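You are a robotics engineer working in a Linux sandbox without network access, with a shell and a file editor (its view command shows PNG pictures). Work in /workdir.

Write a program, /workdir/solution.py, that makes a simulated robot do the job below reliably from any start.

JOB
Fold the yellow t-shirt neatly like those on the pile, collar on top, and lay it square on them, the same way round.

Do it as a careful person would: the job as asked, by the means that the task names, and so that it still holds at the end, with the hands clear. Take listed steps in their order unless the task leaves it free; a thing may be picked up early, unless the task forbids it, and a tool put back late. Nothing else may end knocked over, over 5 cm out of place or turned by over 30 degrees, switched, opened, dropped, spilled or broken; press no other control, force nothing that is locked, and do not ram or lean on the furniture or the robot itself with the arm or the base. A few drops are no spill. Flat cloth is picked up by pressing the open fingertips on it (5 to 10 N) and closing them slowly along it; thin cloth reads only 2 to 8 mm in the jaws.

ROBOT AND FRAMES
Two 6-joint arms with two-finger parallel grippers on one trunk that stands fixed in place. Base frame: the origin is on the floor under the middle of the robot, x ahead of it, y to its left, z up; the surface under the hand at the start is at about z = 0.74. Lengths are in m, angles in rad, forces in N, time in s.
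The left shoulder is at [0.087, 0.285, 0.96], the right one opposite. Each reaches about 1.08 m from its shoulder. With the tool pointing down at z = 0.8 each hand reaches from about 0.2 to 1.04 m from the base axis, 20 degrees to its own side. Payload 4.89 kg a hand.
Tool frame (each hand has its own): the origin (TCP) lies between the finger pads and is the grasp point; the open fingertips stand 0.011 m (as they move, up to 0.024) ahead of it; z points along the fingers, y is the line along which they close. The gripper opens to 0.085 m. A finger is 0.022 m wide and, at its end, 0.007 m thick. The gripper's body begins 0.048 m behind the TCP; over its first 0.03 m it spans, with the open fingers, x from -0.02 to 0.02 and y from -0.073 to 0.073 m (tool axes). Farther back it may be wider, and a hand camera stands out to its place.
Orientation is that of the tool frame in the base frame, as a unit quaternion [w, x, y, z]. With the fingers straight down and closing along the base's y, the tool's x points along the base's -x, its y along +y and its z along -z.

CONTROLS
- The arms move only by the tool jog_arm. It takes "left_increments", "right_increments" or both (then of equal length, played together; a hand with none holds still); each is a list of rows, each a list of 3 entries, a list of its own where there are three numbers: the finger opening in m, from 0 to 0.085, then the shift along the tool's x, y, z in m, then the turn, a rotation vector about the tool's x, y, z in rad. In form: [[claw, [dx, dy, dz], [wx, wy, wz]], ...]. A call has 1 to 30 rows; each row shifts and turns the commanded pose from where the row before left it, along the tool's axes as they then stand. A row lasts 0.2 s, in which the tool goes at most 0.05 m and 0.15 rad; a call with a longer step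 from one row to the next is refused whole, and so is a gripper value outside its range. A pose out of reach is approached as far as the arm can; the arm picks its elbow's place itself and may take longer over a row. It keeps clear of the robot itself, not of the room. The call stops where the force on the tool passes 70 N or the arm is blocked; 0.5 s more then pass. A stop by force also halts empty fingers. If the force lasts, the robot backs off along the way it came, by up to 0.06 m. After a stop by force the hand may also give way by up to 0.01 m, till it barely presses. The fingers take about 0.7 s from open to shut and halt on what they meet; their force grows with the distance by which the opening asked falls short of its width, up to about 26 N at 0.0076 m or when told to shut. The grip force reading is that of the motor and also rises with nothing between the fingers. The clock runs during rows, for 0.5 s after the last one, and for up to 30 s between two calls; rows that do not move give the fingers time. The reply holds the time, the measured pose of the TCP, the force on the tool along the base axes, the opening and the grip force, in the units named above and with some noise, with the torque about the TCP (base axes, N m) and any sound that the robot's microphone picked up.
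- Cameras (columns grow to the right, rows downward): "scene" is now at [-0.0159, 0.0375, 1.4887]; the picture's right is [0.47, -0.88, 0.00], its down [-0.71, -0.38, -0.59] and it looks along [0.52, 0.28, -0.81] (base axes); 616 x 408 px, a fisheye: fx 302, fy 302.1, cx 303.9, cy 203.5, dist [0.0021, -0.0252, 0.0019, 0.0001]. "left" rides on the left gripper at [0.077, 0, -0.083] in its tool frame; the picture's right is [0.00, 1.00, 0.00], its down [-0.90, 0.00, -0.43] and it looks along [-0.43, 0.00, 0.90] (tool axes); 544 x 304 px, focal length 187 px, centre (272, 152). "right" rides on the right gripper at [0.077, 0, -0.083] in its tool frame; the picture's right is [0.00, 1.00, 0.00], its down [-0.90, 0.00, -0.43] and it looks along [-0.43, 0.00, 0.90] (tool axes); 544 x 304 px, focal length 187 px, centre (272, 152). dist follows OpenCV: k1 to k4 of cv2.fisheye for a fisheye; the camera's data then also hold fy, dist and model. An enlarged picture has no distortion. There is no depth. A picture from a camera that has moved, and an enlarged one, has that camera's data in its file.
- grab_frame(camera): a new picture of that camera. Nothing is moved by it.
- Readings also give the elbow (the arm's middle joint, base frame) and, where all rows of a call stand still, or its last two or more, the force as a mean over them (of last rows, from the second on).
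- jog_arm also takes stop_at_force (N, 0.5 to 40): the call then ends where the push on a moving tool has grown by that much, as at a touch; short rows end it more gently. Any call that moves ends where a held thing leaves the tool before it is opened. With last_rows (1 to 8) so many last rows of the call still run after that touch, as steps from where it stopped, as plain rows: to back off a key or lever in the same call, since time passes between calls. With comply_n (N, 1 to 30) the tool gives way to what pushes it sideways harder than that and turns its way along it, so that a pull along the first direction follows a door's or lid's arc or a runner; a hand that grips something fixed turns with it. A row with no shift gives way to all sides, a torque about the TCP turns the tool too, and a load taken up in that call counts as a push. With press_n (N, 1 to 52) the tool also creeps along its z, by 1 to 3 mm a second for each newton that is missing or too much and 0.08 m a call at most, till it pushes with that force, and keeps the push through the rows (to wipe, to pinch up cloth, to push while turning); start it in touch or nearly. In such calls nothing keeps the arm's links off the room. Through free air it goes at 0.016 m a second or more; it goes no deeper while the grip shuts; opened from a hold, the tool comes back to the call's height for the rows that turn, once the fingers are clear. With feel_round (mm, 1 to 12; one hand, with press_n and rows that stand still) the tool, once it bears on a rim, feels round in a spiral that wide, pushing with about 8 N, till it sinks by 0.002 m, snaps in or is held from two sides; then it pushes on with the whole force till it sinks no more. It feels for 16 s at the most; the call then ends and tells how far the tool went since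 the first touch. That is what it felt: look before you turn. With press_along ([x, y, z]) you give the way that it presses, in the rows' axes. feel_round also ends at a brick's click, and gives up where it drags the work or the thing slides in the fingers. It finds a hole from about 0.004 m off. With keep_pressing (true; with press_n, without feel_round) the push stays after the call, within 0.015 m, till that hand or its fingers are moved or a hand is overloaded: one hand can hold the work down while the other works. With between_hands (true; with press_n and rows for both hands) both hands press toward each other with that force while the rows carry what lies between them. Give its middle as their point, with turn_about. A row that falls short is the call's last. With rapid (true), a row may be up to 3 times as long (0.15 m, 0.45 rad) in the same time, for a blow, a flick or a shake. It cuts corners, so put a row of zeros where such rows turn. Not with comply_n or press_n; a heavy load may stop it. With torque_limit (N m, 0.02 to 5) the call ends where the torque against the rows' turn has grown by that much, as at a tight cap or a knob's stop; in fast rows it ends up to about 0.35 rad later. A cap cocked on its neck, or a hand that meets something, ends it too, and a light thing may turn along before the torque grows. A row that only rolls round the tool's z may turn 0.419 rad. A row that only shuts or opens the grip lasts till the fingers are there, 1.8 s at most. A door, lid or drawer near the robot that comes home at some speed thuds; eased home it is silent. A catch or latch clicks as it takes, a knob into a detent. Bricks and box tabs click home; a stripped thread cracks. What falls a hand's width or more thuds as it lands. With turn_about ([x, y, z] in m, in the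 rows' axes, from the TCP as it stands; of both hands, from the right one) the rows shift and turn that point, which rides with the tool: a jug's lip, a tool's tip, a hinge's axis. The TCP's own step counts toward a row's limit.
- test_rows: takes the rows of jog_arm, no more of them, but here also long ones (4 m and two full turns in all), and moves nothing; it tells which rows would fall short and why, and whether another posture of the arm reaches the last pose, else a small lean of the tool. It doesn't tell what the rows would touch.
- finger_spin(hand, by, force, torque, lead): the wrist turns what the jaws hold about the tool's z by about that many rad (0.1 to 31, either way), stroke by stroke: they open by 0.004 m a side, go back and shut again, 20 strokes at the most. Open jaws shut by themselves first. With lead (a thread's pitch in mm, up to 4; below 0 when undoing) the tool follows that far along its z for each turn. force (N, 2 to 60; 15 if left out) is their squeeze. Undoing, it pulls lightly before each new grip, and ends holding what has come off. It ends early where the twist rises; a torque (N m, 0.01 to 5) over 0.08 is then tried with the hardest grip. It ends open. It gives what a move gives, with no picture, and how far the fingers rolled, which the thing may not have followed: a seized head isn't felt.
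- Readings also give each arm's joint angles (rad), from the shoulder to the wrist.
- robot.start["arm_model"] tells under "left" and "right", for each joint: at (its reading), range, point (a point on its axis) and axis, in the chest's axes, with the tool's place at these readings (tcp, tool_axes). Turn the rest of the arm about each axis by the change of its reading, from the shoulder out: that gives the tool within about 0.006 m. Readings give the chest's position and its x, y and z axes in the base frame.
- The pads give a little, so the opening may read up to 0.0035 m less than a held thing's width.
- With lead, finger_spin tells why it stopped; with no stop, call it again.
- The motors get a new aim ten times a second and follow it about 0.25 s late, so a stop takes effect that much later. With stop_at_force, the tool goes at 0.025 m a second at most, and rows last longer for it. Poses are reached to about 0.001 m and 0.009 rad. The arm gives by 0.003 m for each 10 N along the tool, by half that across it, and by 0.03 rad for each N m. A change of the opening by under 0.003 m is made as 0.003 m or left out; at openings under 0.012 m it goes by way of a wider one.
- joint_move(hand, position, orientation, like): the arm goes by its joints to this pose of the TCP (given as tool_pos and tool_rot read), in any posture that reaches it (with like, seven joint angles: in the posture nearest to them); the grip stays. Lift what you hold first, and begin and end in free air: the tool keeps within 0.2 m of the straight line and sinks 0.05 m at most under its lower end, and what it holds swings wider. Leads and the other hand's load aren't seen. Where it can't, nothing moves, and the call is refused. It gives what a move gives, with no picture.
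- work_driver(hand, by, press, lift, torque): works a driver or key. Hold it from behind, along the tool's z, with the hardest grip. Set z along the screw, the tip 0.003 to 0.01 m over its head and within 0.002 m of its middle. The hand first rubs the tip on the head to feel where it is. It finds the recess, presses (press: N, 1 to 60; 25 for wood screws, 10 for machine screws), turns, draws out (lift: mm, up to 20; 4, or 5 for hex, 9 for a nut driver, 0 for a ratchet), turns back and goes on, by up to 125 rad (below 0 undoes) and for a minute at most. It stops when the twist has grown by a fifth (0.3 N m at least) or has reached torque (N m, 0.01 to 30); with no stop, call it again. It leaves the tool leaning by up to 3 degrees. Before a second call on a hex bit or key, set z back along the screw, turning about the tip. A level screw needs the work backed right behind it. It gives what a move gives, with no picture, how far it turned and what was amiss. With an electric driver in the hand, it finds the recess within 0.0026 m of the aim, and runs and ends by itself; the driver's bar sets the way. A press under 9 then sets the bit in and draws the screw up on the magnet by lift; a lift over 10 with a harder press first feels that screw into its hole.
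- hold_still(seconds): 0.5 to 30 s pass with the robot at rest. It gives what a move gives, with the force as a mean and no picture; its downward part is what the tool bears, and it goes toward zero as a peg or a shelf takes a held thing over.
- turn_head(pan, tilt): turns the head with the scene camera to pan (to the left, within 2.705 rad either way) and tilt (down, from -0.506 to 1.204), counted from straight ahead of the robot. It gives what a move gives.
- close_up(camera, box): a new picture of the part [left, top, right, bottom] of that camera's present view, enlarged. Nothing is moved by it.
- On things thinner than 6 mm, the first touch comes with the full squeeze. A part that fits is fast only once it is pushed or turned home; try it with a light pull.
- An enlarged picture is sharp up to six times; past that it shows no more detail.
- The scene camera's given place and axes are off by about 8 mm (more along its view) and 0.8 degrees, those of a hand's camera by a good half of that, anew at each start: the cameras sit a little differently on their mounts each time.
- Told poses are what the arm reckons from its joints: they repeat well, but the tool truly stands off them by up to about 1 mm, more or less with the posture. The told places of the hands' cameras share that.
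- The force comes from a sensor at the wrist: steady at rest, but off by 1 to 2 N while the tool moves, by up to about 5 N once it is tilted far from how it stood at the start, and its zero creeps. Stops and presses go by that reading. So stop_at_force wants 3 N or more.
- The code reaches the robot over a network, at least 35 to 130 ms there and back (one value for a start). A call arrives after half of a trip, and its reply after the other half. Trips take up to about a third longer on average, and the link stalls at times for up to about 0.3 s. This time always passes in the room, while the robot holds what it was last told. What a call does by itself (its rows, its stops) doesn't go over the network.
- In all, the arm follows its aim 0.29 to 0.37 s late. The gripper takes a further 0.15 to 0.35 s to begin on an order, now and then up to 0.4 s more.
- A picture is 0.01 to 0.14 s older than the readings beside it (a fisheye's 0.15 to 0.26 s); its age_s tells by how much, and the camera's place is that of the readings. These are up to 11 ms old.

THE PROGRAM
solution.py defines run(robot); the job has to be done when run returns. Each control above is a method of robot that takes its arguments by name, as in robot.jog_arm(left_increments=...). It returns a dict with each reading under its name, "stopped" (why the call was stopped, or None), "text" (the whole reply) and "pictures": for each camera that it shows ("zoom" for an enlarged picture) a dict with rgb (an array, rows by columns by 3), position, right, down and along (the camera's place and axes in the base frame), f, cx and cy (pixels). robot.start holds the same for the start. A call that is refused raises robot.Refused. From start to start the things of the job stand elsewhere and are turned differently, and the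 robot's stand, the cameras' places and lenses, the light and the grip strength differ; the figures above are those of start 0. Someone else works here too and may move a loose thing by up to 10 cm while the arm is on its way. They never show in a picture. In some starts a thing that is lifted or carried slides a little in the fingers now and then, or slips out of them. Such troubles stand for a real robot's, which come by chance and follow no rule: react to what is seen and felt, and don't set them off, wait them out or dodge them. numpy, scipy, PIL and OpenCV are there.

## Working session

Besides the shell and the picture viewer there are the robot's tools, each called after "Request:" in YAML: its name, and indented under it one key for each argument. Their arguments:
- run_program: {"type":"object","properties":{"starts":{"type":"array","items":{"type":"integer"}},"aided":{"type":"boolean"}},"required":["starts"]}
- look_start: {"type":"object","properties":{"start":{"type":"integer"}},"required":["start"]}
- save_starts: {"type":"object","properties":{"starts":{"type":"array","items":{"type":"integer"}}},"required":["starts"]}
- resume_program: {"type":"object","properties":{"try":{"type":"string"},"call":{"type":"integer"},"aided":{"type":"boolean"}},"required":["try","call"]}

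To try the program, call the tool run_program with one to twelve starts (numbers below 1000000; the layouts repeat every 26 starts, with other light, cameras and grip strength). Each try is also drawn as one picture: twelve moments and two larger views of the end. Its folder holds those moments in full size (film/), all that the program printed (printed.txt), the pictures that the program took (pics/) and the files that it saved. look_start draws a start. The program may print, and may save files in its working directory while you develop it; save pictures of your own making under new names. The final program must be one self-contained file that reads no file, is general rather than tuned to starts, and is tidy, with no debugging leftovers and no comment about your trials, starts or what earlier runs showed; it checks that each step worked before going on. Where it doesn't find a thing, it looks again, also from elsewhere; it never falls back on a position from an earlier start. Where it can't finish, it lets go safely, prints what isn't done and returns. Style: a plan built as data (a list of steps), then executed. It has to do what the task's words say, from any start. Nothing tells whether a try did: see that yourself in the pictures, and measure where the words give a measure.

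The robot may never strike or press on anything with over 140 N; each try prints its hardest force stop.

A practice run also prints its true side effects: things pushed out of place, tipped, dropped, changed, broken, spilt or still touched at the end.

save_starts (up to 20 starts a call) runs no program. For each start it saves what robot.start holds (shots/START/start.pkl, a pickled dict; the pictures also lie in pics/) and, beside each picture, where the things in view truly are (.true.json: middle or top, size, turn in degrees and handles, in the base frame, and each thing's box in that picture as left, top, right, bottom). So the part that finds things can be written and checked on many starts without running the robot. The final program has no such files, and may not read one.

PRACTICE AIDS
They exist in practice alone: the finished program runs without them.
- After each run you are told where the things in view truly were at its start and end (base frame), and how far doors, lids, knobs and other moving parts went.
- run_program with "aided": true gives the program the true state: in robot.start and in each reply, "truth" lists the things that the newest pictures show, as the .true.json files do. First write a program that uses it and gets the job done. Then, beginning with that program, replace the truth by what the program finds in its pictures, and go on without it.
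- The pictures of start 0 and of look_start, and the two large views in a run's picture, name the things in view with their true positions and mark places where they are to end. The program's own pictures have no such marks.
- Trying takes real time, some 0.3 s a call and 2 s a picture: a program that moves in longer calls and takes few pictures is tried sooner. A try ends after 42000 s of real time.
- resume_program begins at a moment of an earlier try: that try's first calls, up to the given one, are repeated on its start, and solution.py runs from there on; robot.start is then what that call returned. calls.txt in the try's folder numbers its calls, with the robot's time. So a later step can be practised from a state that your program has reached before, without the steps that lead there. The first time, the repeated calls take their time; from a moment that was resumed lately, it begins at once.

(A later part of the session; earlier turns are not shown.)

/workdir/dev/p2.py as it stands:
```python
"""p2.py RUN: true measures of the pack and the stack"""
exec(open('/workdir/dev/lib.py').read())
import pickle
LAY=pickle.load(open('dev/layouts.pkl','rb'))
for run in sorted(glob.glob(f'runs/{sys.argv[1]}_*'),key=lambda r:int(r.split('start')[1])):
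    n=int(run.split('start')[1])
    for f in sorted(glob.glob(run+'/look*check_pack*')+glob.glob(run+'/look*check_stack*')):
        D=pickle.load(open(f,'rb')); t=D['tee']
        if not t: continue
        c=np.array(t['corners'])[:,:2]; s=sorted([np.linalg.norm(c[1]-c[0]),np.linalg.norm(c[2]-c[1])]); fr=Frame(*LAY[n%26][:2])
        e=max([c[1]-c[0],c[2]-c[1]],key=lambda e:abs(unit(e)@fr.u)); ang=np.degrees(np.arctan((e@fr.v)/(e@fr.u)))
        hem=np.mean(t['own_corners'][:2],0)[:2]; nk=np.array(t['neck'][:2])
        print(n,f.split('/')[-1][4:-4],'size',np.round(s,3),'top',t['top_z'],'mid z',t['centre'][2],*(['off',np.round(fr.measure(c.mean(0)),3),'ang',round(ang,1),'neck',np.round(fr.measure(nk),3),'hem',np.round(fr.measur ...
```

```bash
cd /workdir; python3 dev/p2.py 036; python3 dev/pk.py 036 310; cp dev/v.png dev/v1.png
```

```text
78 17_check_pack size [0.195 0.197] top 0.79 mid z 0.754
78 18_check_stack size [0.199 0.21 ] top 0.823 mid z 0.793 off [0.01  0.014] ang 5.8 neck [ 0.093 -0.004] hem [0.109 0.005]
79 11_check_pack size [0.173 0.196] top 0.796 mid z 0.754
79 12_check_stack size [0.183 0.213] top 0.819 mid z 0.794 off [-0.001  0.   ] ang 1.7 neck [0.069 0.01 ] hem [ 0.101 -0.003]
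80 10_check_pack size [0.176 0.204] top 0.782 mid z 0.753
80 11_check_stack size [0.167 0.213] top 0.827 mid z 0.795 off [-0.01   0.009] ang 3.4 neck [0.067 0.006] hem [0.095 0.003]
82 10_check_pack size [0.185 0.198] top 0.792 mid z 0.754
82 11_check_stack size [0.181 0.211] top 0.822 mid z 0.794 off [-0.007  0.007] ang 3.4 neck [0.066 0.006] hem [0.091 0.017]
84 10_check_pack size [0.191 0.203] top 0.78 mid z 0.753
84 11_check_stack size [0.188 0.207] top 0.818 mid z 0.793 off [-0.007  0.008] ang 0.1 neck [ 0.067 -0.002] hem [0.09  0.005]
86 12_check_pack size [0.171 0.195] top 0.783 mid z 0.755
86 14_check_pack size [0.168 0.201] top 0.78 mid z 0.755
87 10_check_pack size [0.184 0.202] top 0.782 mid z 0.753
87 11_check_stack size [0.178 0.22 ] top 0.818 mid z 0.794 off [-0.006  0.006] ang 5.3 neck [ 0.07  -0.005] hem [0.095 0.013]
90 11_check_pack size [0.175 0.216] top 0.778 mid z 0.753
90 12_check_stack size [0.181 0.219] top 0.816 mid z 0.792 off [-0.005  0.01 ] ang 5.3 neck [ 0.062 -0.002] hem [0.103 0.027]
92 10_check_pack size [0.19  0.205] top 0.777 mid z 0.752
92 11_check_stack size [0.187 0.211] top 0.816 mid z 0.793 off [ 0.002 -0.003] ang -0.7 neck [ 0.074 -0.018] hem [ 0.104 -0.013]
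94 11_check_pack size [0.175 0.2  ] top 0.777 mid z 0.753
94 12_check_stack size [0.19  0.203] top 0.815 mid z 0.793 off [ 0.    -0.009] ang -4.1 neck [0.077 0.001] hem [ 0.102 -0.008]
98 13_check_pack size [0.175 0.203] top 0.786 mid z 0.753
98 14_check_stack size [0.18  0.209] top 0.816 mid z 0.793 off [0.006 0.004] ang 2.0 neck [ 0.088 -0.005] hem [ 0.104 -0.011]
```

View /workdir/dev/v1.png

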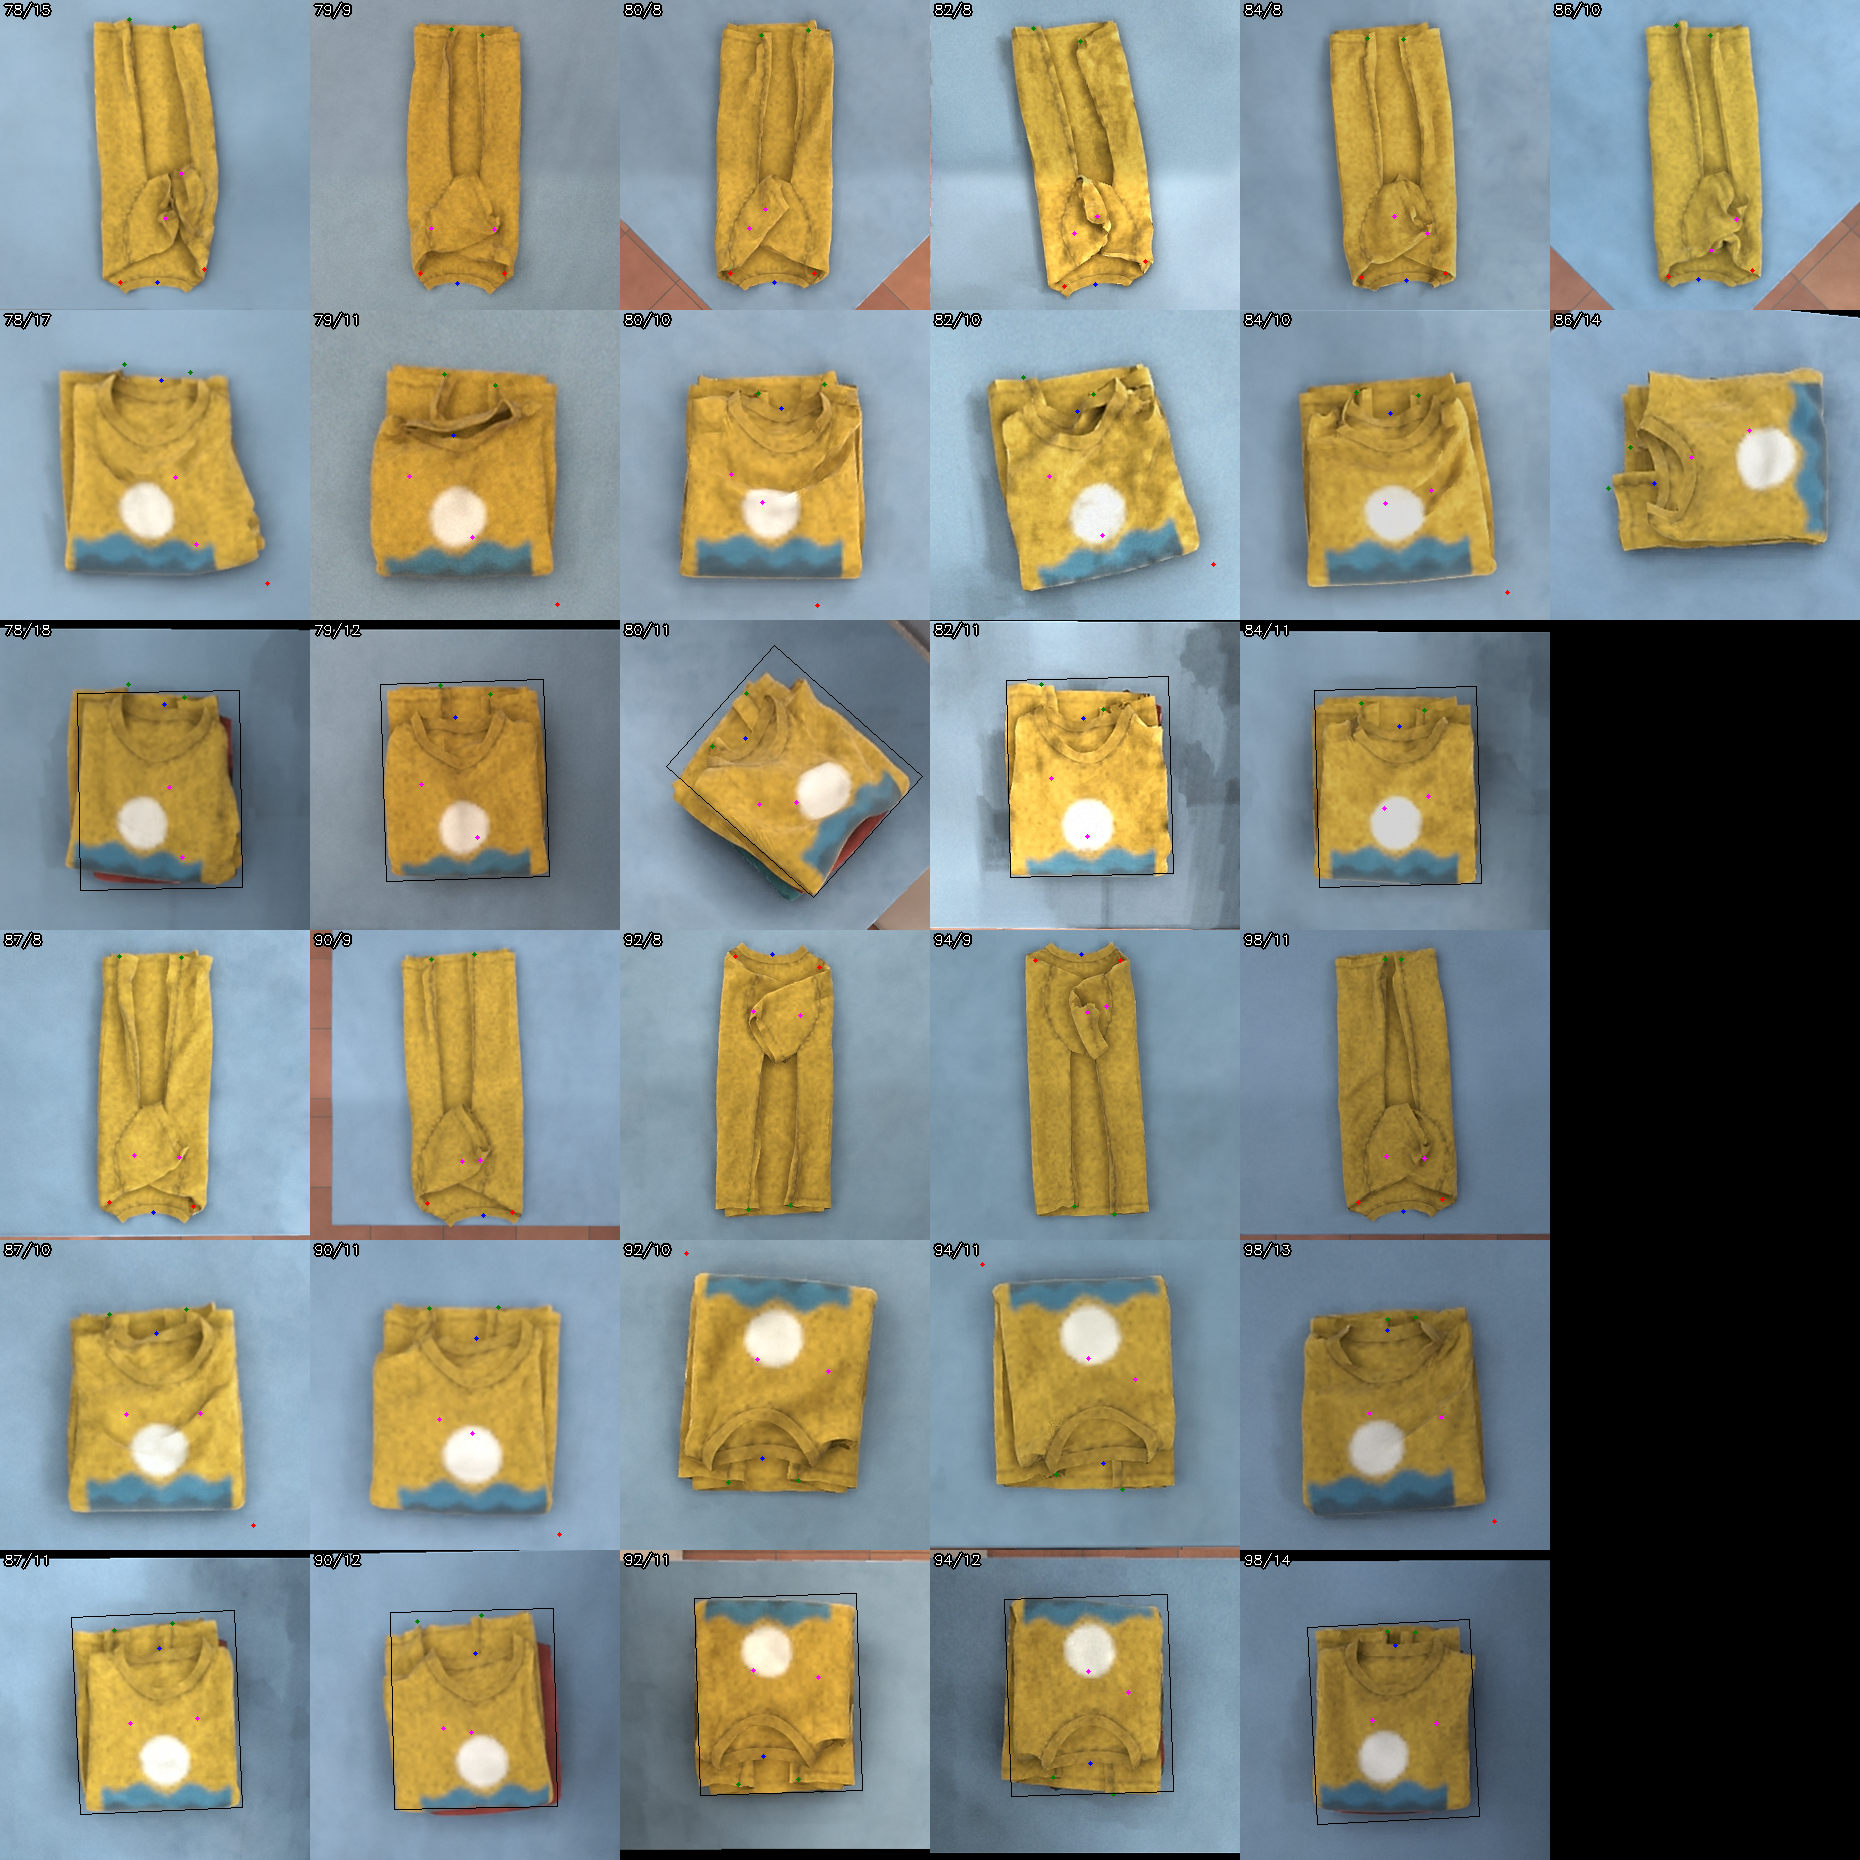

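```bash
cd /workdir; python3 dev/rows.py 036 190 'spread' 0 12; cp dev/v.png dev/v1.png; for s in 78 85 86 98; do echo == $s; grep -B2 PRINT runs/036_start$s/log.txt | cut -c1-250; done; tail -n 1 runs/036_start*/log.txt | grep -oE '^\[ *[0-9]+\]' | tr '\n' ' '
```

```text
== 78
[  834]   #30 t=56.1 l:[ 0.461 -0.038  1.149] F[3.5, -1.9, 0.0] w0.004 r:[ 0.884 -0.257  1.15 ] F[-2.9, 1.3, 0.1] w0.0035 
[  967]   #31 t=60.8 l:[0.625 0.281 0.79 ] F[-0.2, -0.6, -0.2] w0.0253 r:[1.027 0.047 0.774] F[-0.1, -2.0, 3.6] w0.0249 
[  967] PRINT While spreading the shirt: the right hand fell short.
--
[ 2892]   #90 t=198.2 l:[0.36 0.31 1.02] F[0.1, -0.4, 0.3] w0.0249 r:[ 0.622 -0.008  1.113] F[0.6, -0.2, -0.3] w0.0847 
[ 2893] LOOK 9 call 91 area 0.109 {'name': 'yellow t-shirt', 'centre': [0.73, 0.017, 0.746], 'corners': [[0.544, -0.089, 0.746], [0.933, -0.132, 0.754], [0.954, 0.144, 0.758], [0.625, 0.222, 0.741]], 'top_z': 0.77, 'own_corners': [[0.954, 0.144, 0.75
[ 2893] PRINT Could not find the left fold straight: the folded side is crooked.
--
[ 4863] LOOK 18 call 169 area 0.033 {'name': 'yellow t-shirt', 'centre': [0.686, -0.51, 0.793], 'corners': [[0.604, -0.407, 0.784], [0.596, -0.606, 0.791], [0.805, -0.581, 0.785], [0.813, -0.411, 0.783]], 'top_z': 0.823, 'own_corners': [[0.812, -0.47
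[ 4863] PACK {'frame': (array([ 0.688, -0.501]), array([0.997, 0.075])), 'length': 0.225, 'width': 0.188, 'sticking_out': 0.01, 'fill': 0.843}
[ 4863] PRINT Offset [-0.001  0.011  0.06   0.225  0.188  0.874  0.019]
[ 4863] STEP take the hands clear call 169
[ 4869]   #170 t=376.0 l:[0.36  0.309 1.025] F[0.1, -0.4, -0.1] w0.0255 r:[ 0.359 -0.312  1.024] F[0.1, -0.5, 0.1] w0.0847 
[ 4869] PRINT Done: the folded shirt lies on the pile.
== 85
[ 4158]   #125 t=299.9 l:[0.857 0.416 0.893] F[1.0, 0.2, -1.2] w0.0253 r:[ 1.002 -0.083  0.892] F[0.8, 0.7, -0.1] w0.0253 
[ 4158] LAID (array([0.592, 0.061]), array([0.955, 0.296]))
[ 4158] PRINT Could not spread the shirt flat and face down: the shirt would not lie flat.
--
[ 6798]   #252 t=632.2 l:[0.854 0.429 0.895] F[0.5, 0.5, -0.4] w0.0253 r:[ 1.007 -0.101  0.893] F[-0.2, 1.4, 0.2] w0.0248 
[ 6798] LAID (array([0.592, 0.061]), array([0.955, 0.296]))
[ 6798] PRINT Could not spread the shirt flat and face down: the shirt would not lie flat.
[ 6800]   #253 t=633.2 l:[0.854 0.429 0.895] F[0.7, 0.5, -0.5] w0.0299 r:[ 1.007 -0.1    0.893] F[0.6, 1.0, 0.0] w0.0299 
[ 6801]   #254 t=634.3 l:[0.854 0.429 0.944] F[0.6, 0.2, -0.9] w0.0299 r:[ 1.007 -0.101  0.941] F[0.7, 1.3, -0.4] w0.0299 
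[ 6801] PRINT Not done: spread the shirt flat and face down; fold the left side in; find the left fold straight; fold the right side in; find the right fold straight; find the strip even; fold the collar down to the hem; find the pile again; find the
== 86
[ 3864]   #111 t=265.5 l:[0.36  0.309 1.024] F[0.1, -0.3, 0.0] w0.0853 r:[ 1.049 -0.074  0.782] F[-2.5, -1.7, 2.6] w0.0068 
[ 3922]   #112 t=268.2 l:[0.36  0.309 1.024] F[-0.2, 0.2, 0.0] w0.0853 r:[ 1.097 -0.141  0.781] F[-2.2, -2.2, 1.7] w0.0068 
[ 3922] PRINT Could not draw it onto the pile: the right hand fell short.
--
[ 3992] STEP draw it onto the pile call 123
[ 3994] PERFORM None
[ 3994] PRINT Could not draw it onto the pile: the arms cannot do that there.
[ 3994] PRINT Not done: draw it onto the pile; find it square on the pile; take the hands clear.
== 98
[  932]   #33 t=78.4 l:[0.897 0.118 1.188] F[0.1, 0.3, -0.6] w0.0028 r:[ 0.896 -0.118  1.188] F[0.3, -0.3, -0.1] w0.0015 
[  956]   #34 t=79.7 l:[0.896 0.126 1.188] F[0.0, 0.6, -0.9] w0.0028 r:[ 0.895 -0.125  1.188] F[0.3, -0.3, 0.3] w0.0 stopped in row 1 (right hand): the held thing left the tool; the commanded pose is now the measured one
[  956] PRINT While spreading the shirt: the move was stopped: stopped in row 1 (right hand): the held thing left the tool; the commanded pose is now the measured one.
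--
[ 4088] LOOK 14 call 125 area 0.03 {'name': 'yellow t-shirt', 'centre': [0.638, -0.714, 0.793], 'corners': [[0.548, -0.624, 0.797], [0.547, -0.804, 0.8], [0.756, -0.793, 0.792], [0.753, -0.622, 0.787]], 'top_z': 0.816, 'own_corners': [[0.75, -0.708, 
[ 4088] PACK {'frame': (array([ 0.65 , -0.715]), array([ 1.   , -0.029])), 'length': 0.208, 'width': 0.177, 'sticking_out': 0.003, 'fill': 0.966}
[ 4088] PRINT Offset [ 0.005 -0.    -0.08   0.208  0.177  0.702  0.02 ]
[ 4088] STEP take the hands clear call 125
[ 4094]   #126 t=311.4 l:[0.361 0.311 1.025] F[0.1, -0.2, 0.6] w0.0251 r:[ 0.361 -0.309  1.026] F[0.2, -0.1, -0.3] w0.0853 
[ 4094] PRINT Done: the folded shirt lies on the pile.
[ 4869] [ 3473] [ 2987] [ 2720] [ 2471] [ 6801] [ 3994] [ 3276] [ 3098] [ 2799] [ 3103] [ 4094] 
```

View /workdir/dev/v1.png

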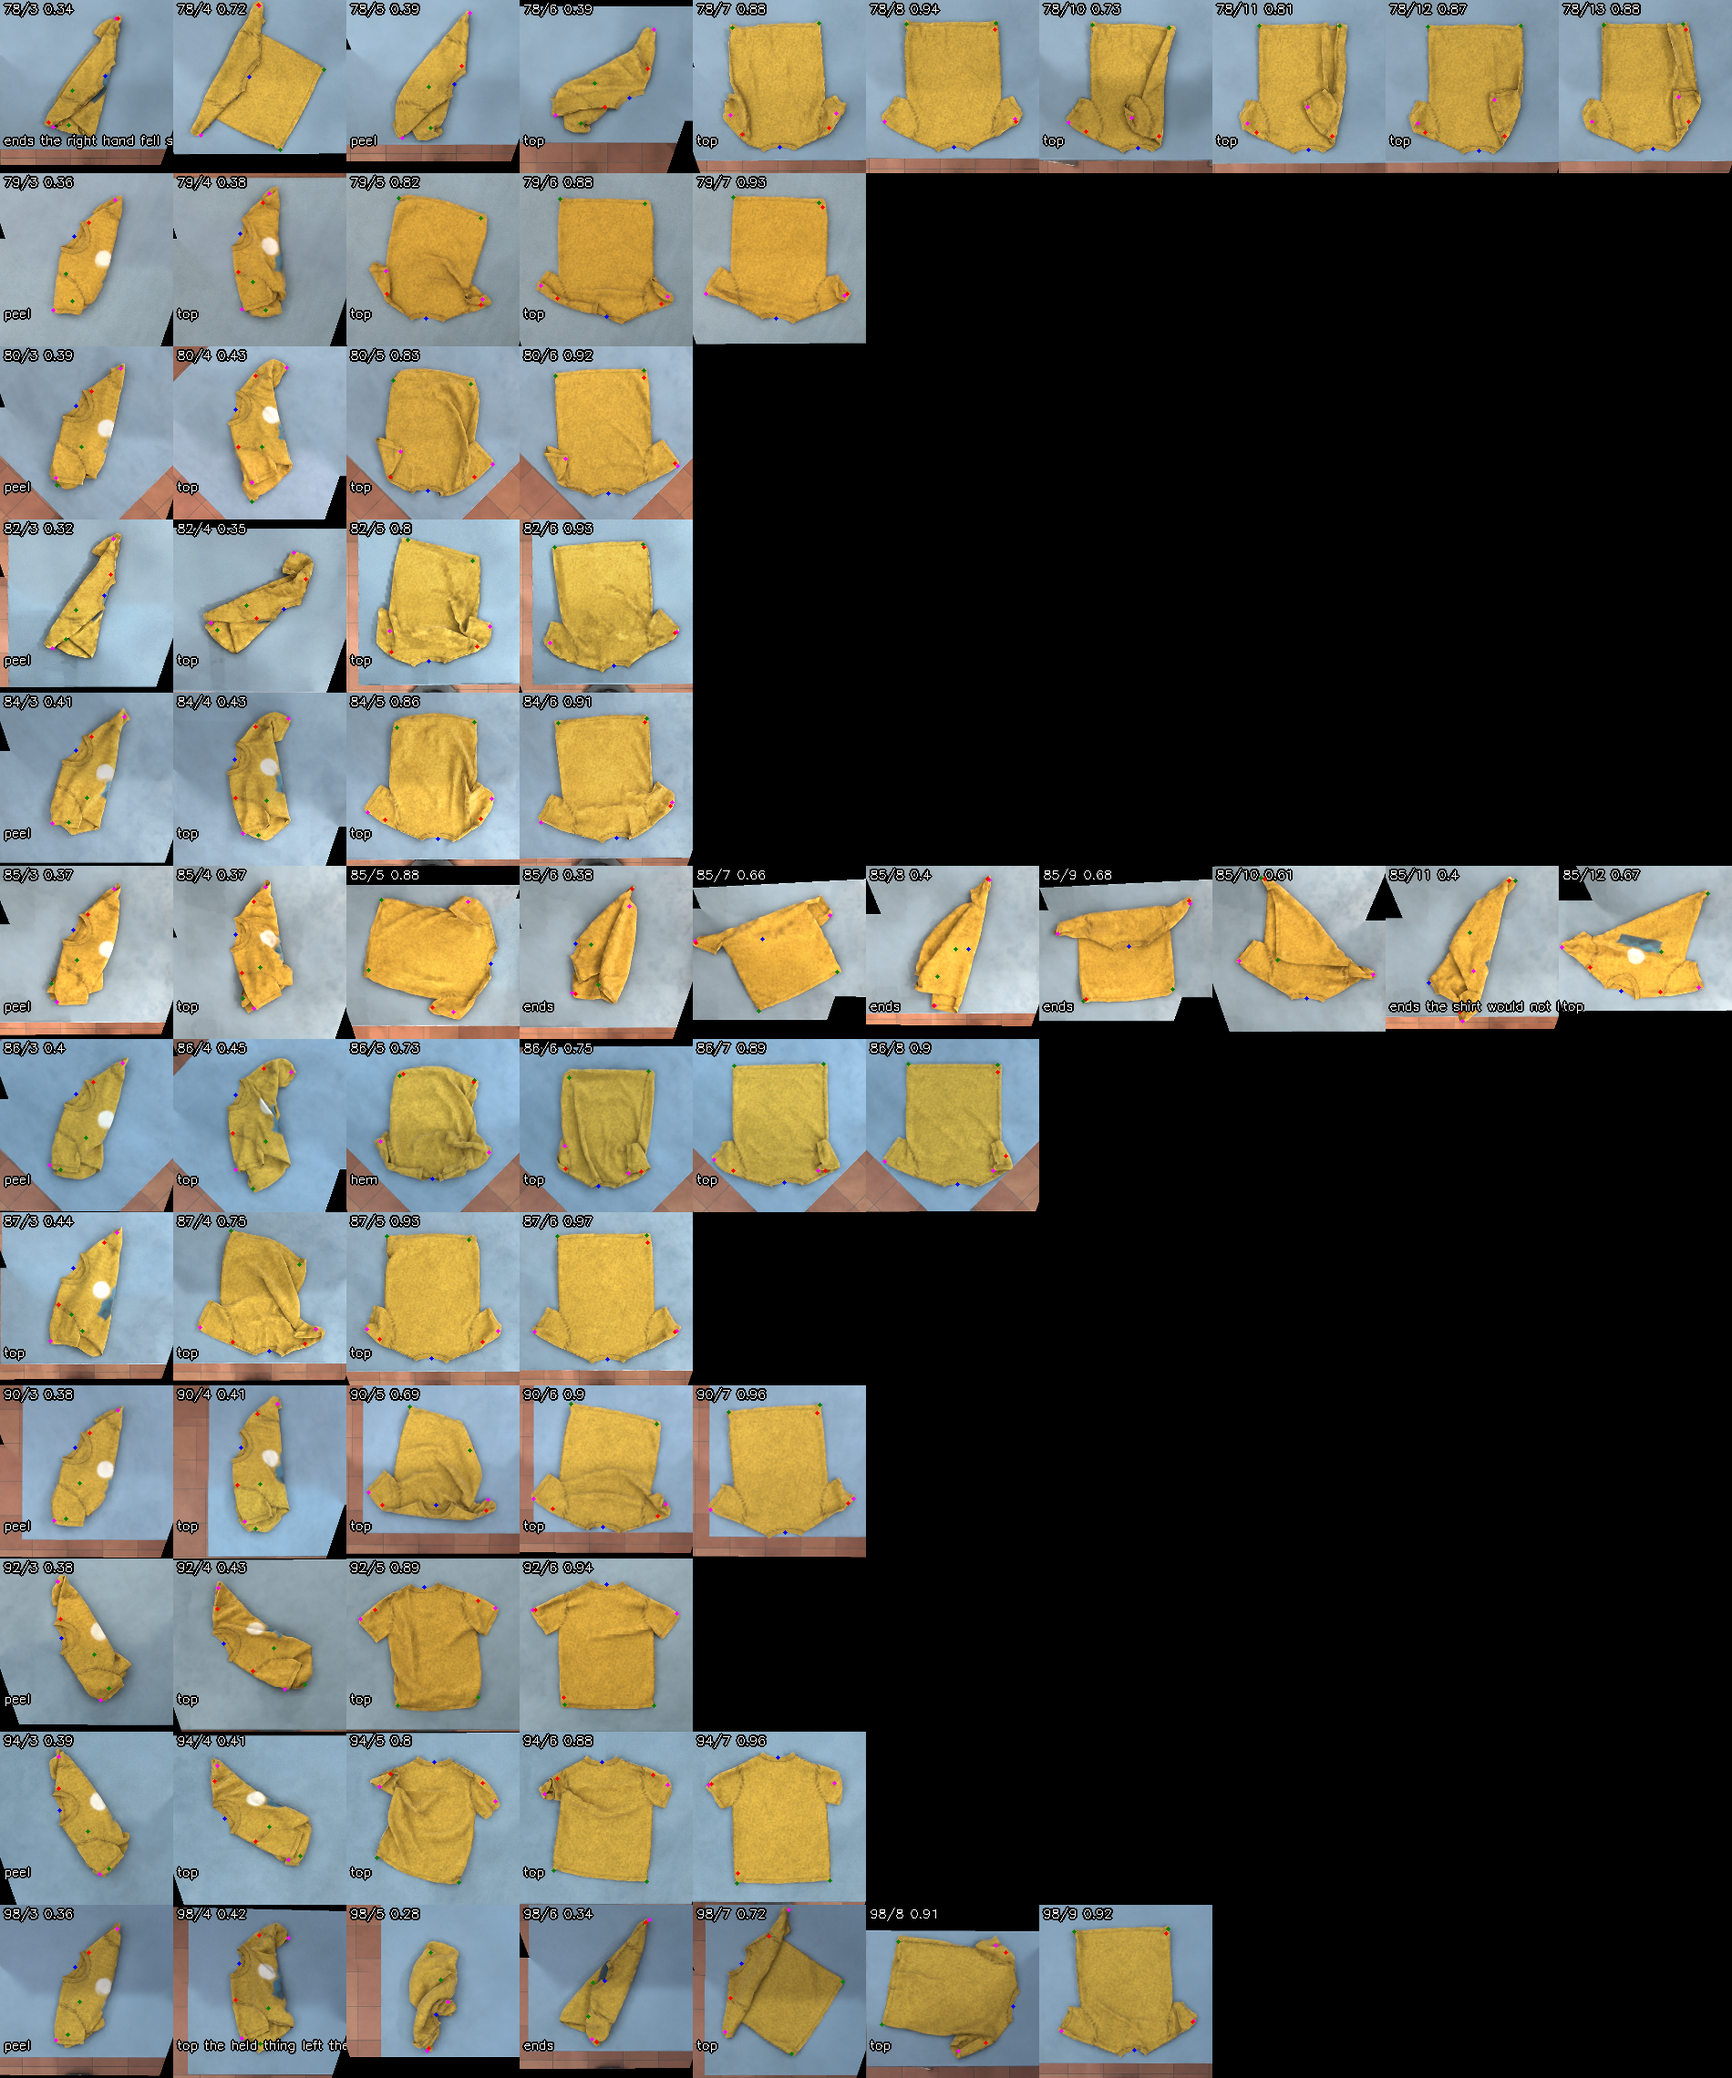

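```bash
cd /workdir; python3 dev/mine.py runs/036_start85 3 30; cp dev/v.png dev/v1.png; grep -vE '^\[ *[0-9]+\]   #' runs/036_start85/log.txt | grep -E 'LOOK|LAY|LAID|COLLAR|SPREAD|PRINT' | sed -E "s/\{'name.*//" | cut -c1-420 | sed -n 8,40p
```

```text
[  651] COLLAR {'frame': (array([0.881, 0.269]), array([0.119, 0.993])), 'face_up': 1.0, 'odds': 5.349}
[  651] SPREAD {'corners': '', 'frame': (array([0.867, 0.127]), array([0.099, 0.995])), 'length': 0.143, 'hem_width': 0.386, 'skew': 0.202, 'tilt': 0.02, 'body': {1: -1.0, -1: -1.0}, 'sleeve': {1: -1.0, -1: -1.0}, 'shoulder': {1: 0.022, -1: 0.037}, 'creases': 0.082, 'drawn_out': 0.0, 'hem_free': 0.0} flaw 46.28
[  651] LAY lay_by_top [Grip(place=array([0.75 , 0.236]), outward=array([-0.29 ,  0.957]), drop=np.float64(0.044000000000000025)), Grip(place=array([0.99 , 0.197]), outward=array([0.645, 0.764]), drop=np.float64(0.044000000000000025))] [0.119 0.993]
[ 1247] LAID (array([0.797, 0.322]), array([-0.17 , -0.985]))
[ 1274] LOOK 5 call 45 area 0.132 
[ 1274] COLLAR {'frame': (array([ 0.711, -0.103]), array([-0.212, -0.977])), 'face_up': 0.0, 'odds': 3.232}
[ 1274] SPREAD {'corners': '', 'frame': (array([0.795, 0.304]), array([-0.203, -0.979])), 'length': 0.415, 'hem_width': 0.267, 'skew': 0.024, 'tilt': 0.009, 'body': {1: 0.138, -1: 0.142}, 'sleeve': {1: 0.198, -1: 0.211}, 'shoulder': {1: 0.024, -1: 0.023}, 'creases': 0.008, 'drawn_out': 1.0, 'hem_free': 1.0} flaw 1.36
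[ 1683] LOOK 6 call 54 area 0.056 
[ 1684] COLLAR None
[ 1684] LAY lay_by_ends [Grip(place=array([0.966, 0.008]), outward=array([0.47 , 0.883]), drop=0.085), Grip(place=array([0.614, 0.196]), outward=array([0.47 , 0.883]), drop=0.085)] [0.47  0.883]
[ 2110] LAID (array([0.592, 0.061]), array([0.955, 0.296]))
[ 2129] LOOK 7 call 70 area 0.099 
[ 2129] COLLAR None
[ 2129] SPREAD {'corners': '', 'frame': (array([0.681, 0.047]), array([0.902, 0.431])), 'length': 0.272, 'hem_width': 0.302, 'skew': 0.005, 'tilt': 0.145, 'body': {1: 0.158, -1: 0.152}, 'sleeve': {1: 0.257, -1: 0.2}, 'shoulder': {1: -0.013, -1: 0.003}, 'creases': 0.011, 'drawn_out': 0.0, 'hem_free': 0.0} flaw 5.85
[ 2520] LOOK 8 call 79 area 0.058 
[ 2520] COLLAR None
[ 2520] LAY lay_by_ends [Grip(place=array([0.952, 0.02 ]), outward=array([0.391, 0.92 ]), drop=0.085), Grip(place=array([0.529, 0.199]), outward=array([0.391, 0.92 ]), drop=0.085)] [0.391 0.92 ]
[ 2921] LAID (array([0.592, 0.061]), array([0.955, 0.296]))
[ 2941] LOOK 9 call 92 area 0.102 
[ 2941] COLLAR None
[ 2941] SPREAD {'corners': '', 'frame': (array([0.663, 0.109]), array([0.978, 0.209])), 'length': 0.269, 'hem_width': 0.3, 'skew': 0.083, 'tilt': 0.09, 'body': {1: 0.127, -1: 0.163}, 'sleeve': {1: 0.199, -1: 0.274}, 'shoulder': {1: -0.028, -1: -0.011}, 'creases': 0.054, 'drawn_out': 0.0, 'hem_free': 0.0} flaw 5.95
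[ 2941] LAY lay_by_ends [Grip(place=array([ 0.985, -0.093]), outward=array([0.723, 0.691]), drop=0.085), Grip(place=array([0.655, 0.252]), outward=array([0.723, 0.691]), drop=0.085)] [0.723 0.691]
[ 3498] LAID (array([0.644, 0.326]), array([ 0.765, -0.644]))
[ 3516] LOOK 10 call 107 area 0.089 
[ 3516] COLLAR {'frame': (array([0.649, 0.106]), array([-0.996,  0.085])), 'face_up': 0.0, 'odds': 4.014}
[ 3516] SPREAD {'corners': '', 'frame': (array([0.905, 0.071]), array([-0.991,  0.137])), 'length': 0.258, 'hem_width': 0.488, 'skew': 0.536, 'tilt': 0.052, 'body': {1: 0.042, -1: 0.121}, 'sleeve': {1: 0.052, -1: 0.058}, 'shoulder': {1: 0.04, -1: 0.023}, 'creases': 0.041, 'drawn_out': 0.0, 'hem_free': 0.0} flaw 6.37
[ 3798] LOOK 11 call 116 area 0.056 
[ 3798] COLLAR None
[ 3798] LAY lay_by_ends [Grip(place=array([0.959, 0.022]), outward=array([0.351, 0.936]), drop=0.085), Grip(place=array([0.519, 0.187]), outward=array([0.351, 0.936]), drop=0.085)] [0.351 0.936]
[ 4158] LAID (array([0.592, 0.061]), array([0.955, 0.296]))
[ 4158] PRINT Could not spread the shirt flat and face down: the shirt would not lie flat.
[ 4197] LOOK 12 call 135 area 0.098 
[ 4197] COLLAR {'frame': (array([0.665, 0.246]), array([-0.94 ,  0.342])), 'face_up': 1.0, 'odds': 5.726}
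```

View /workdir/dev/v1.png

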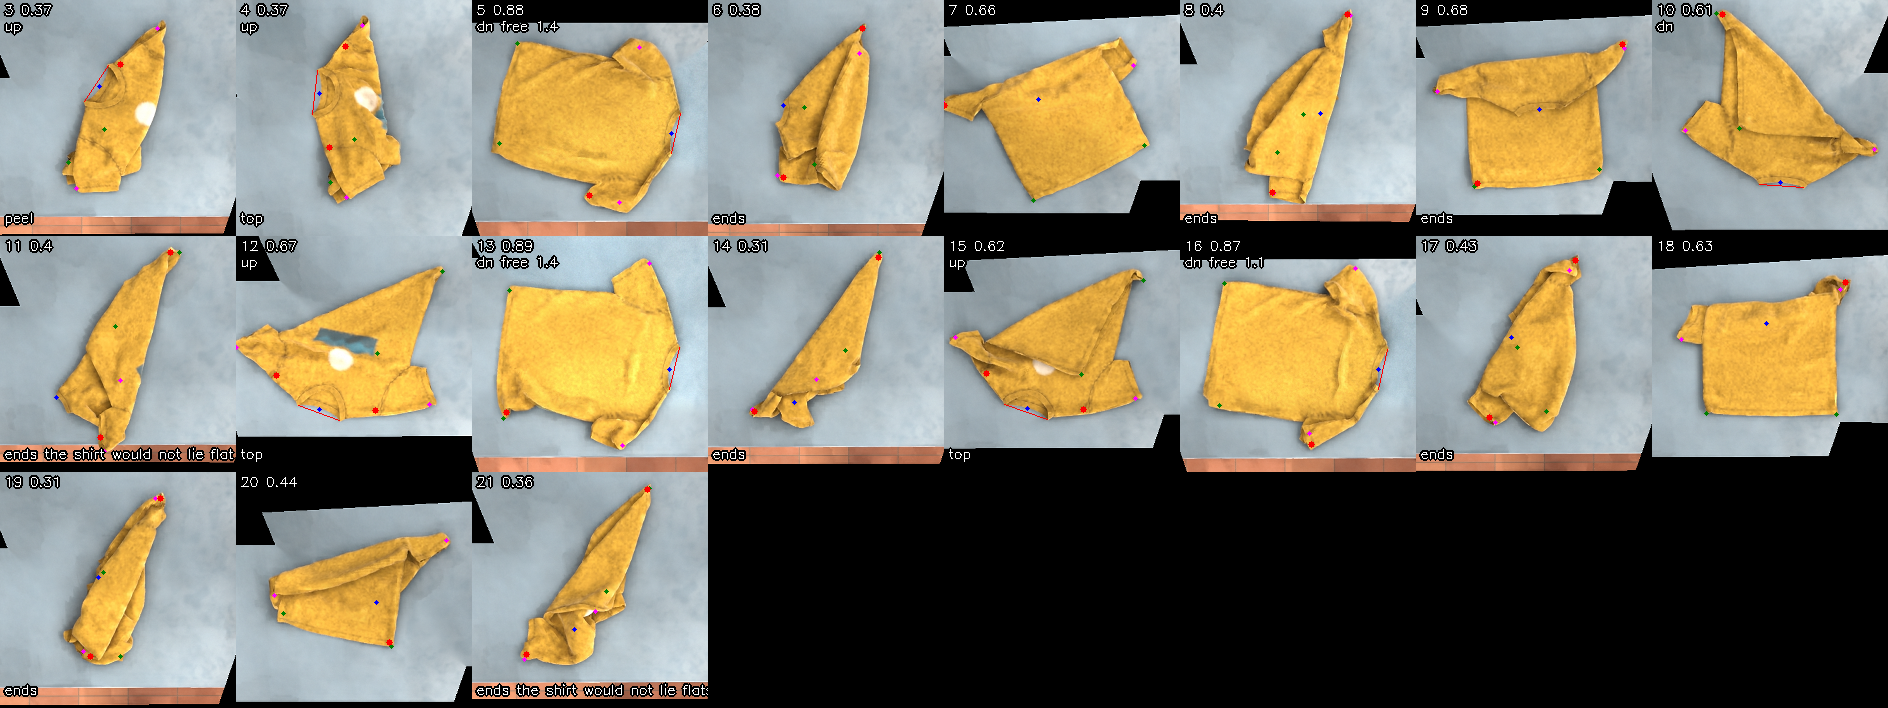

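```bash
cd /workdir; grep -A14 'STEP fold the left side' runs/036_start78/log.txt | head -16 | cut -c1-330; echo; grep -B8 'fell short' runs/036_start78/log.txt | cut -c1-260; echo; grep -B12 -A3 'fell short' runs/036_start86/log.txt | cut -c1-260;  python3 dev/mine.py runs/036_start78 7 16
```

```text
[ 2595] STEP fold the left side in call 82
[ 2595] PERFORM {'right': array([ 0.625, -0.219,  0.76 ,  0.014,  0.   ,  0.   ,  0.03 ]), 'left': array([ 0.934, -0.147,  0.76 , -0.408,  0.503, -0.327,  0.03 ])}
[ 2602]   #83 t=178.1 l:[ 0.922 -0.138  0.888] F[-1.0, -0.1, -0.2] w0.0304 r:[ 0.626 -0.22   0.896] F[-0.2, -0.3, -0.3] w0.0297 
[ 2777]   #85 t=185.1 l:[ 0.923 -0.141  0.768] F[-0.6, -0.3, 1.4] w0.0011 r:[ 0.625 -0.219  0.767] F[0.3, 1.6, 7.8] w0.0035 
[ 2864]   #86 t=189.4 l:[ 0.927 -0.028  0.892] F[-0.6, -0.3, -0.4] w0.0249 r:[0.621 0.032 0.894] F[-0.2, -0.4, -0.6] w0.0255 
[ 2864] STEP find the left fold straight call 86
[ 2875]   #87 t=192.3 l:[ 0.927 -0.029  0.892] F[-0.4, -0.4, 0.1] w0.0249 r:[ 0.358 -0.309  1.022] F[0.0, -0.1, -0.2] w0.0255 
[ 2884]   #88 t=196.5 l:[0.36 0.31 1.02] F[-0.1, -0.2, 0.2] w0.0249 r:[ 0.822 -0.028  1.111] F[0.1, -0.2, 0.6] w0.0847 
[ 2892]   #90 t=198.2 l:[0.36 0.31 1.02] F[0.1, -0.4, 0.3] w0.0249 r:[ 0.622 -0.008  1.113] F[0.6, -0.2, -0.3] w0.0847 
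[ 2893] LOOK 9 call 91 area 0.109 {'name': 'yellow t-shirt', 'centre': [0.73, 0.017, 0.746], 'corners': [[0.544, -0.089, 0.746], [0.933, -0.132, 0.754], [0.954, 0.144, 0.758], [0.625, 0.222, 0.741]], 'top_z': 0.77, 'own_corners': [[0.954, 0.144, 0.758], [0.943, -0.114, 0.746], [0.641, 0.011, 0.762], [0.625, 0.222, 0.741]], 'lies
[ 2893] PRINT Could not find the left fold straight: the folded side is crooked.
[ 2898]   #92 t=199.7 l:[0.36 0.31 1.02] F[-0.5, -0.3, 0.3] w0.0299 r:[ 0.622 -0.008  1.113] F[0.5, -0.1, -0.4] w0.0847 
[ 2898] STEP spread the shirt flat and face down call 92
[ 2910]   #93 t=203.5 l:[0.599 0.299 1.313] F[-1.8, -1.0, 0.6] w0.0851 r:[ 0.602 -0.3    1.312] F[0.4, -2.6, 4.0] w0.0847 
[ 2915]   #95 t=205.6 l:[0.599 0.299 1.313] F[-1.5, -1.3, 0.4] w0.0851 r:[ 0.602 -0.3    1.312] F[0.2, -2.6, 4.1] w0.0847 
--

[  544]   #24 t=47.3 l:[0.59  0.144 0.768] F[-1.9, -2.4, 10.6] w0.004 r:[ 0.937 -0.089  0.766] F[0.0, 0.1, 1.6] w0.0035 
[  646]   #25 t=50.4 l:[ 0.487 -0.05   1.149] F[0.3, -0.2, -0.3] w0.004 r:[ 0.859 -0.242  1.148] F[0.0, -0.2, -0.8] w0.0035 
[  702]   #26 t=52.1 l:[ 0.483 -0.049  1.15 ] F[0.8, -0.4, -0.5] w0.004 r:[ 0.865 -0.246  1.149] F[-0.1, 0.5, -0.1] w0.0035 
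[  730]   #27 t=53.0 l:[ 0.477 -0.046  1.149] F[0.4, -0.5, -0.2] w0.004 r:[ 0.87  -0.249  1.148] F[-0.3, 0.1, -0.4] w0.0035 
[  760]   #28 t=53.9 l:[ 0.471 -0.044  1.15 ] F[1.2, -0.5, 0.0] w0.004 r:[ 0.875 -0.251  1.148] F[-0.8, 0.7, -0.1] w0.0035 
[  796]   #29 t=55.0 l:[ 0.467 -0.041  1.149] F[1.9, -1.3, -0.2] w0.004 r:[ 0.88  -0.255  1.148] F[-1.9, 1.0, -0.1] w0.0035 
[  834]   #30 t=56.1 l:[ 0.461 -0.038  1.149] F[3.5, -1.9, 0.0] w0.004 r:[ 0.884 -0.257  1.15 ] F[-2.9, 1.3, 0.1] w0.0035 
[  967]   #31 t=60.8 l:[0.625 0.281 0.79 ] F[-0.2, -0.6, -0.2] w0.0253 r:[1.027 0.047 0.774] F[-0.1, -2.0, 3.6] w0.0249 
[  967] PRINT While spreading the shirt: the right hand fell short.

[ 3511]   #104 t=237.3 l:[0.36  0.311 1.023] F[0.2, 0.0, -0.1] w0.0244 r:[ 0.978 -0.505  1.112] F[-1.4, -1.1, 0.7] w0.0853 
[ 3514] PILE [ 1.14  -0.517] [0.68  0.733] 0.217 0.179 0.038 [0.782 0.077] {'folded red t-shirt': {'name': 'folded red t-shirt', 'centre': [1.138, -0.509, 0.771], 'size': [0.189, 0.229, 0.021], 'yaw': -44.0, 'tilt': 0, 'foot_top_z': [0.761, 0.782]}, 'folded te
[ 3514] STEP find the shirt neatly folded call 105
[ 3524]   #106 t=242.2 l:[0.742 0.039 1.113] F[0.1, 0.2, -0.2] w0.0853 r:[ 0.361 -0.309  1.026] F[-0.6, 0.2, 0.3] w0.0853 
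[ 3524] LOOK 12 call 107 area 0.027 {'name': 'yellow t-shirt', 'centre': [0.742, 0.045, 0.755], 'corners': [[0.655, -0.045, 0.75], [0.85, -0.038, 0.747], [0.854, 0.133, 0.748], [0.649, 0.131, 0.755]], 'top_z': 0.783, 'own_corners': [[0.865, 0.068, 0.755], [0.8
[ 3524] PACK {'frame': (array([0.751, 0.04 ]), array([1.  , 0.03])), 'length': 0.198, 'width': 0.172, 'sticking_out': 0.013, 'fill': 0.883}
[ 3524] STEP draw it onto the pile call 107
[ 3527] PERFORM {'right': array([ 0.625, -0.028,  0.763,  1.531,  0.899, -0.036,  0.045])}
[ 3539]   #108 t=249.3 l:[0.36  0.309 1.024] F[0.0, -0.3, -0.3] w0.0853 r:[ 0.605 -0.027  0.875] F[-2.5, -1.6, 2.5] w0.0452 
[ 3687]   #110 t=257.8 l:[0.36  0.309 1.024] F[0.3, -0.3, -0.1] w0.0853 r:[ 0.662 -0.016  0.778] F[-0.8, 0.0, 0.8] w0.0073 
[ 3864]   #111 t=265.5 l:[0.36  0.309 1.024] F[0.1, -0.3, 0.0] w0.0853 r:[ 1.049 -0.074  0.782] F[-2.5, -1.7, 2.6] w0.0068 
[ 3922]   #112 t=268.2 l:[0.36  0.309 1.024] F[-0.2, 0.2, 0.0] w0.0853 r:[ 1.097 -0.141  0.781] F[-2.2, -2.2, 1.7] w0.0068 
[ 3922] PRINT Could not draw it onto the pile: the right hand fell short.
[ 3948]   #113 t=269.7 l:[0.36  0.309 1.024] F[0.3, -0.5, 0.1] w0.0853 r:[ 1.097 -0.141  0.931] F[-2.6, -1.3, 2.7] w0.0296 
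[ 3948] STEP find the pile again call 113
[ 3956]   #114 t=273.6 l:[0.36  0.309 1.024] F[0.4, 0.1, -0.3] w0.0853 r:[ 0.976 -0.502  1.115] F[-1.7, -0.8, 1.4] w0.0853 
```

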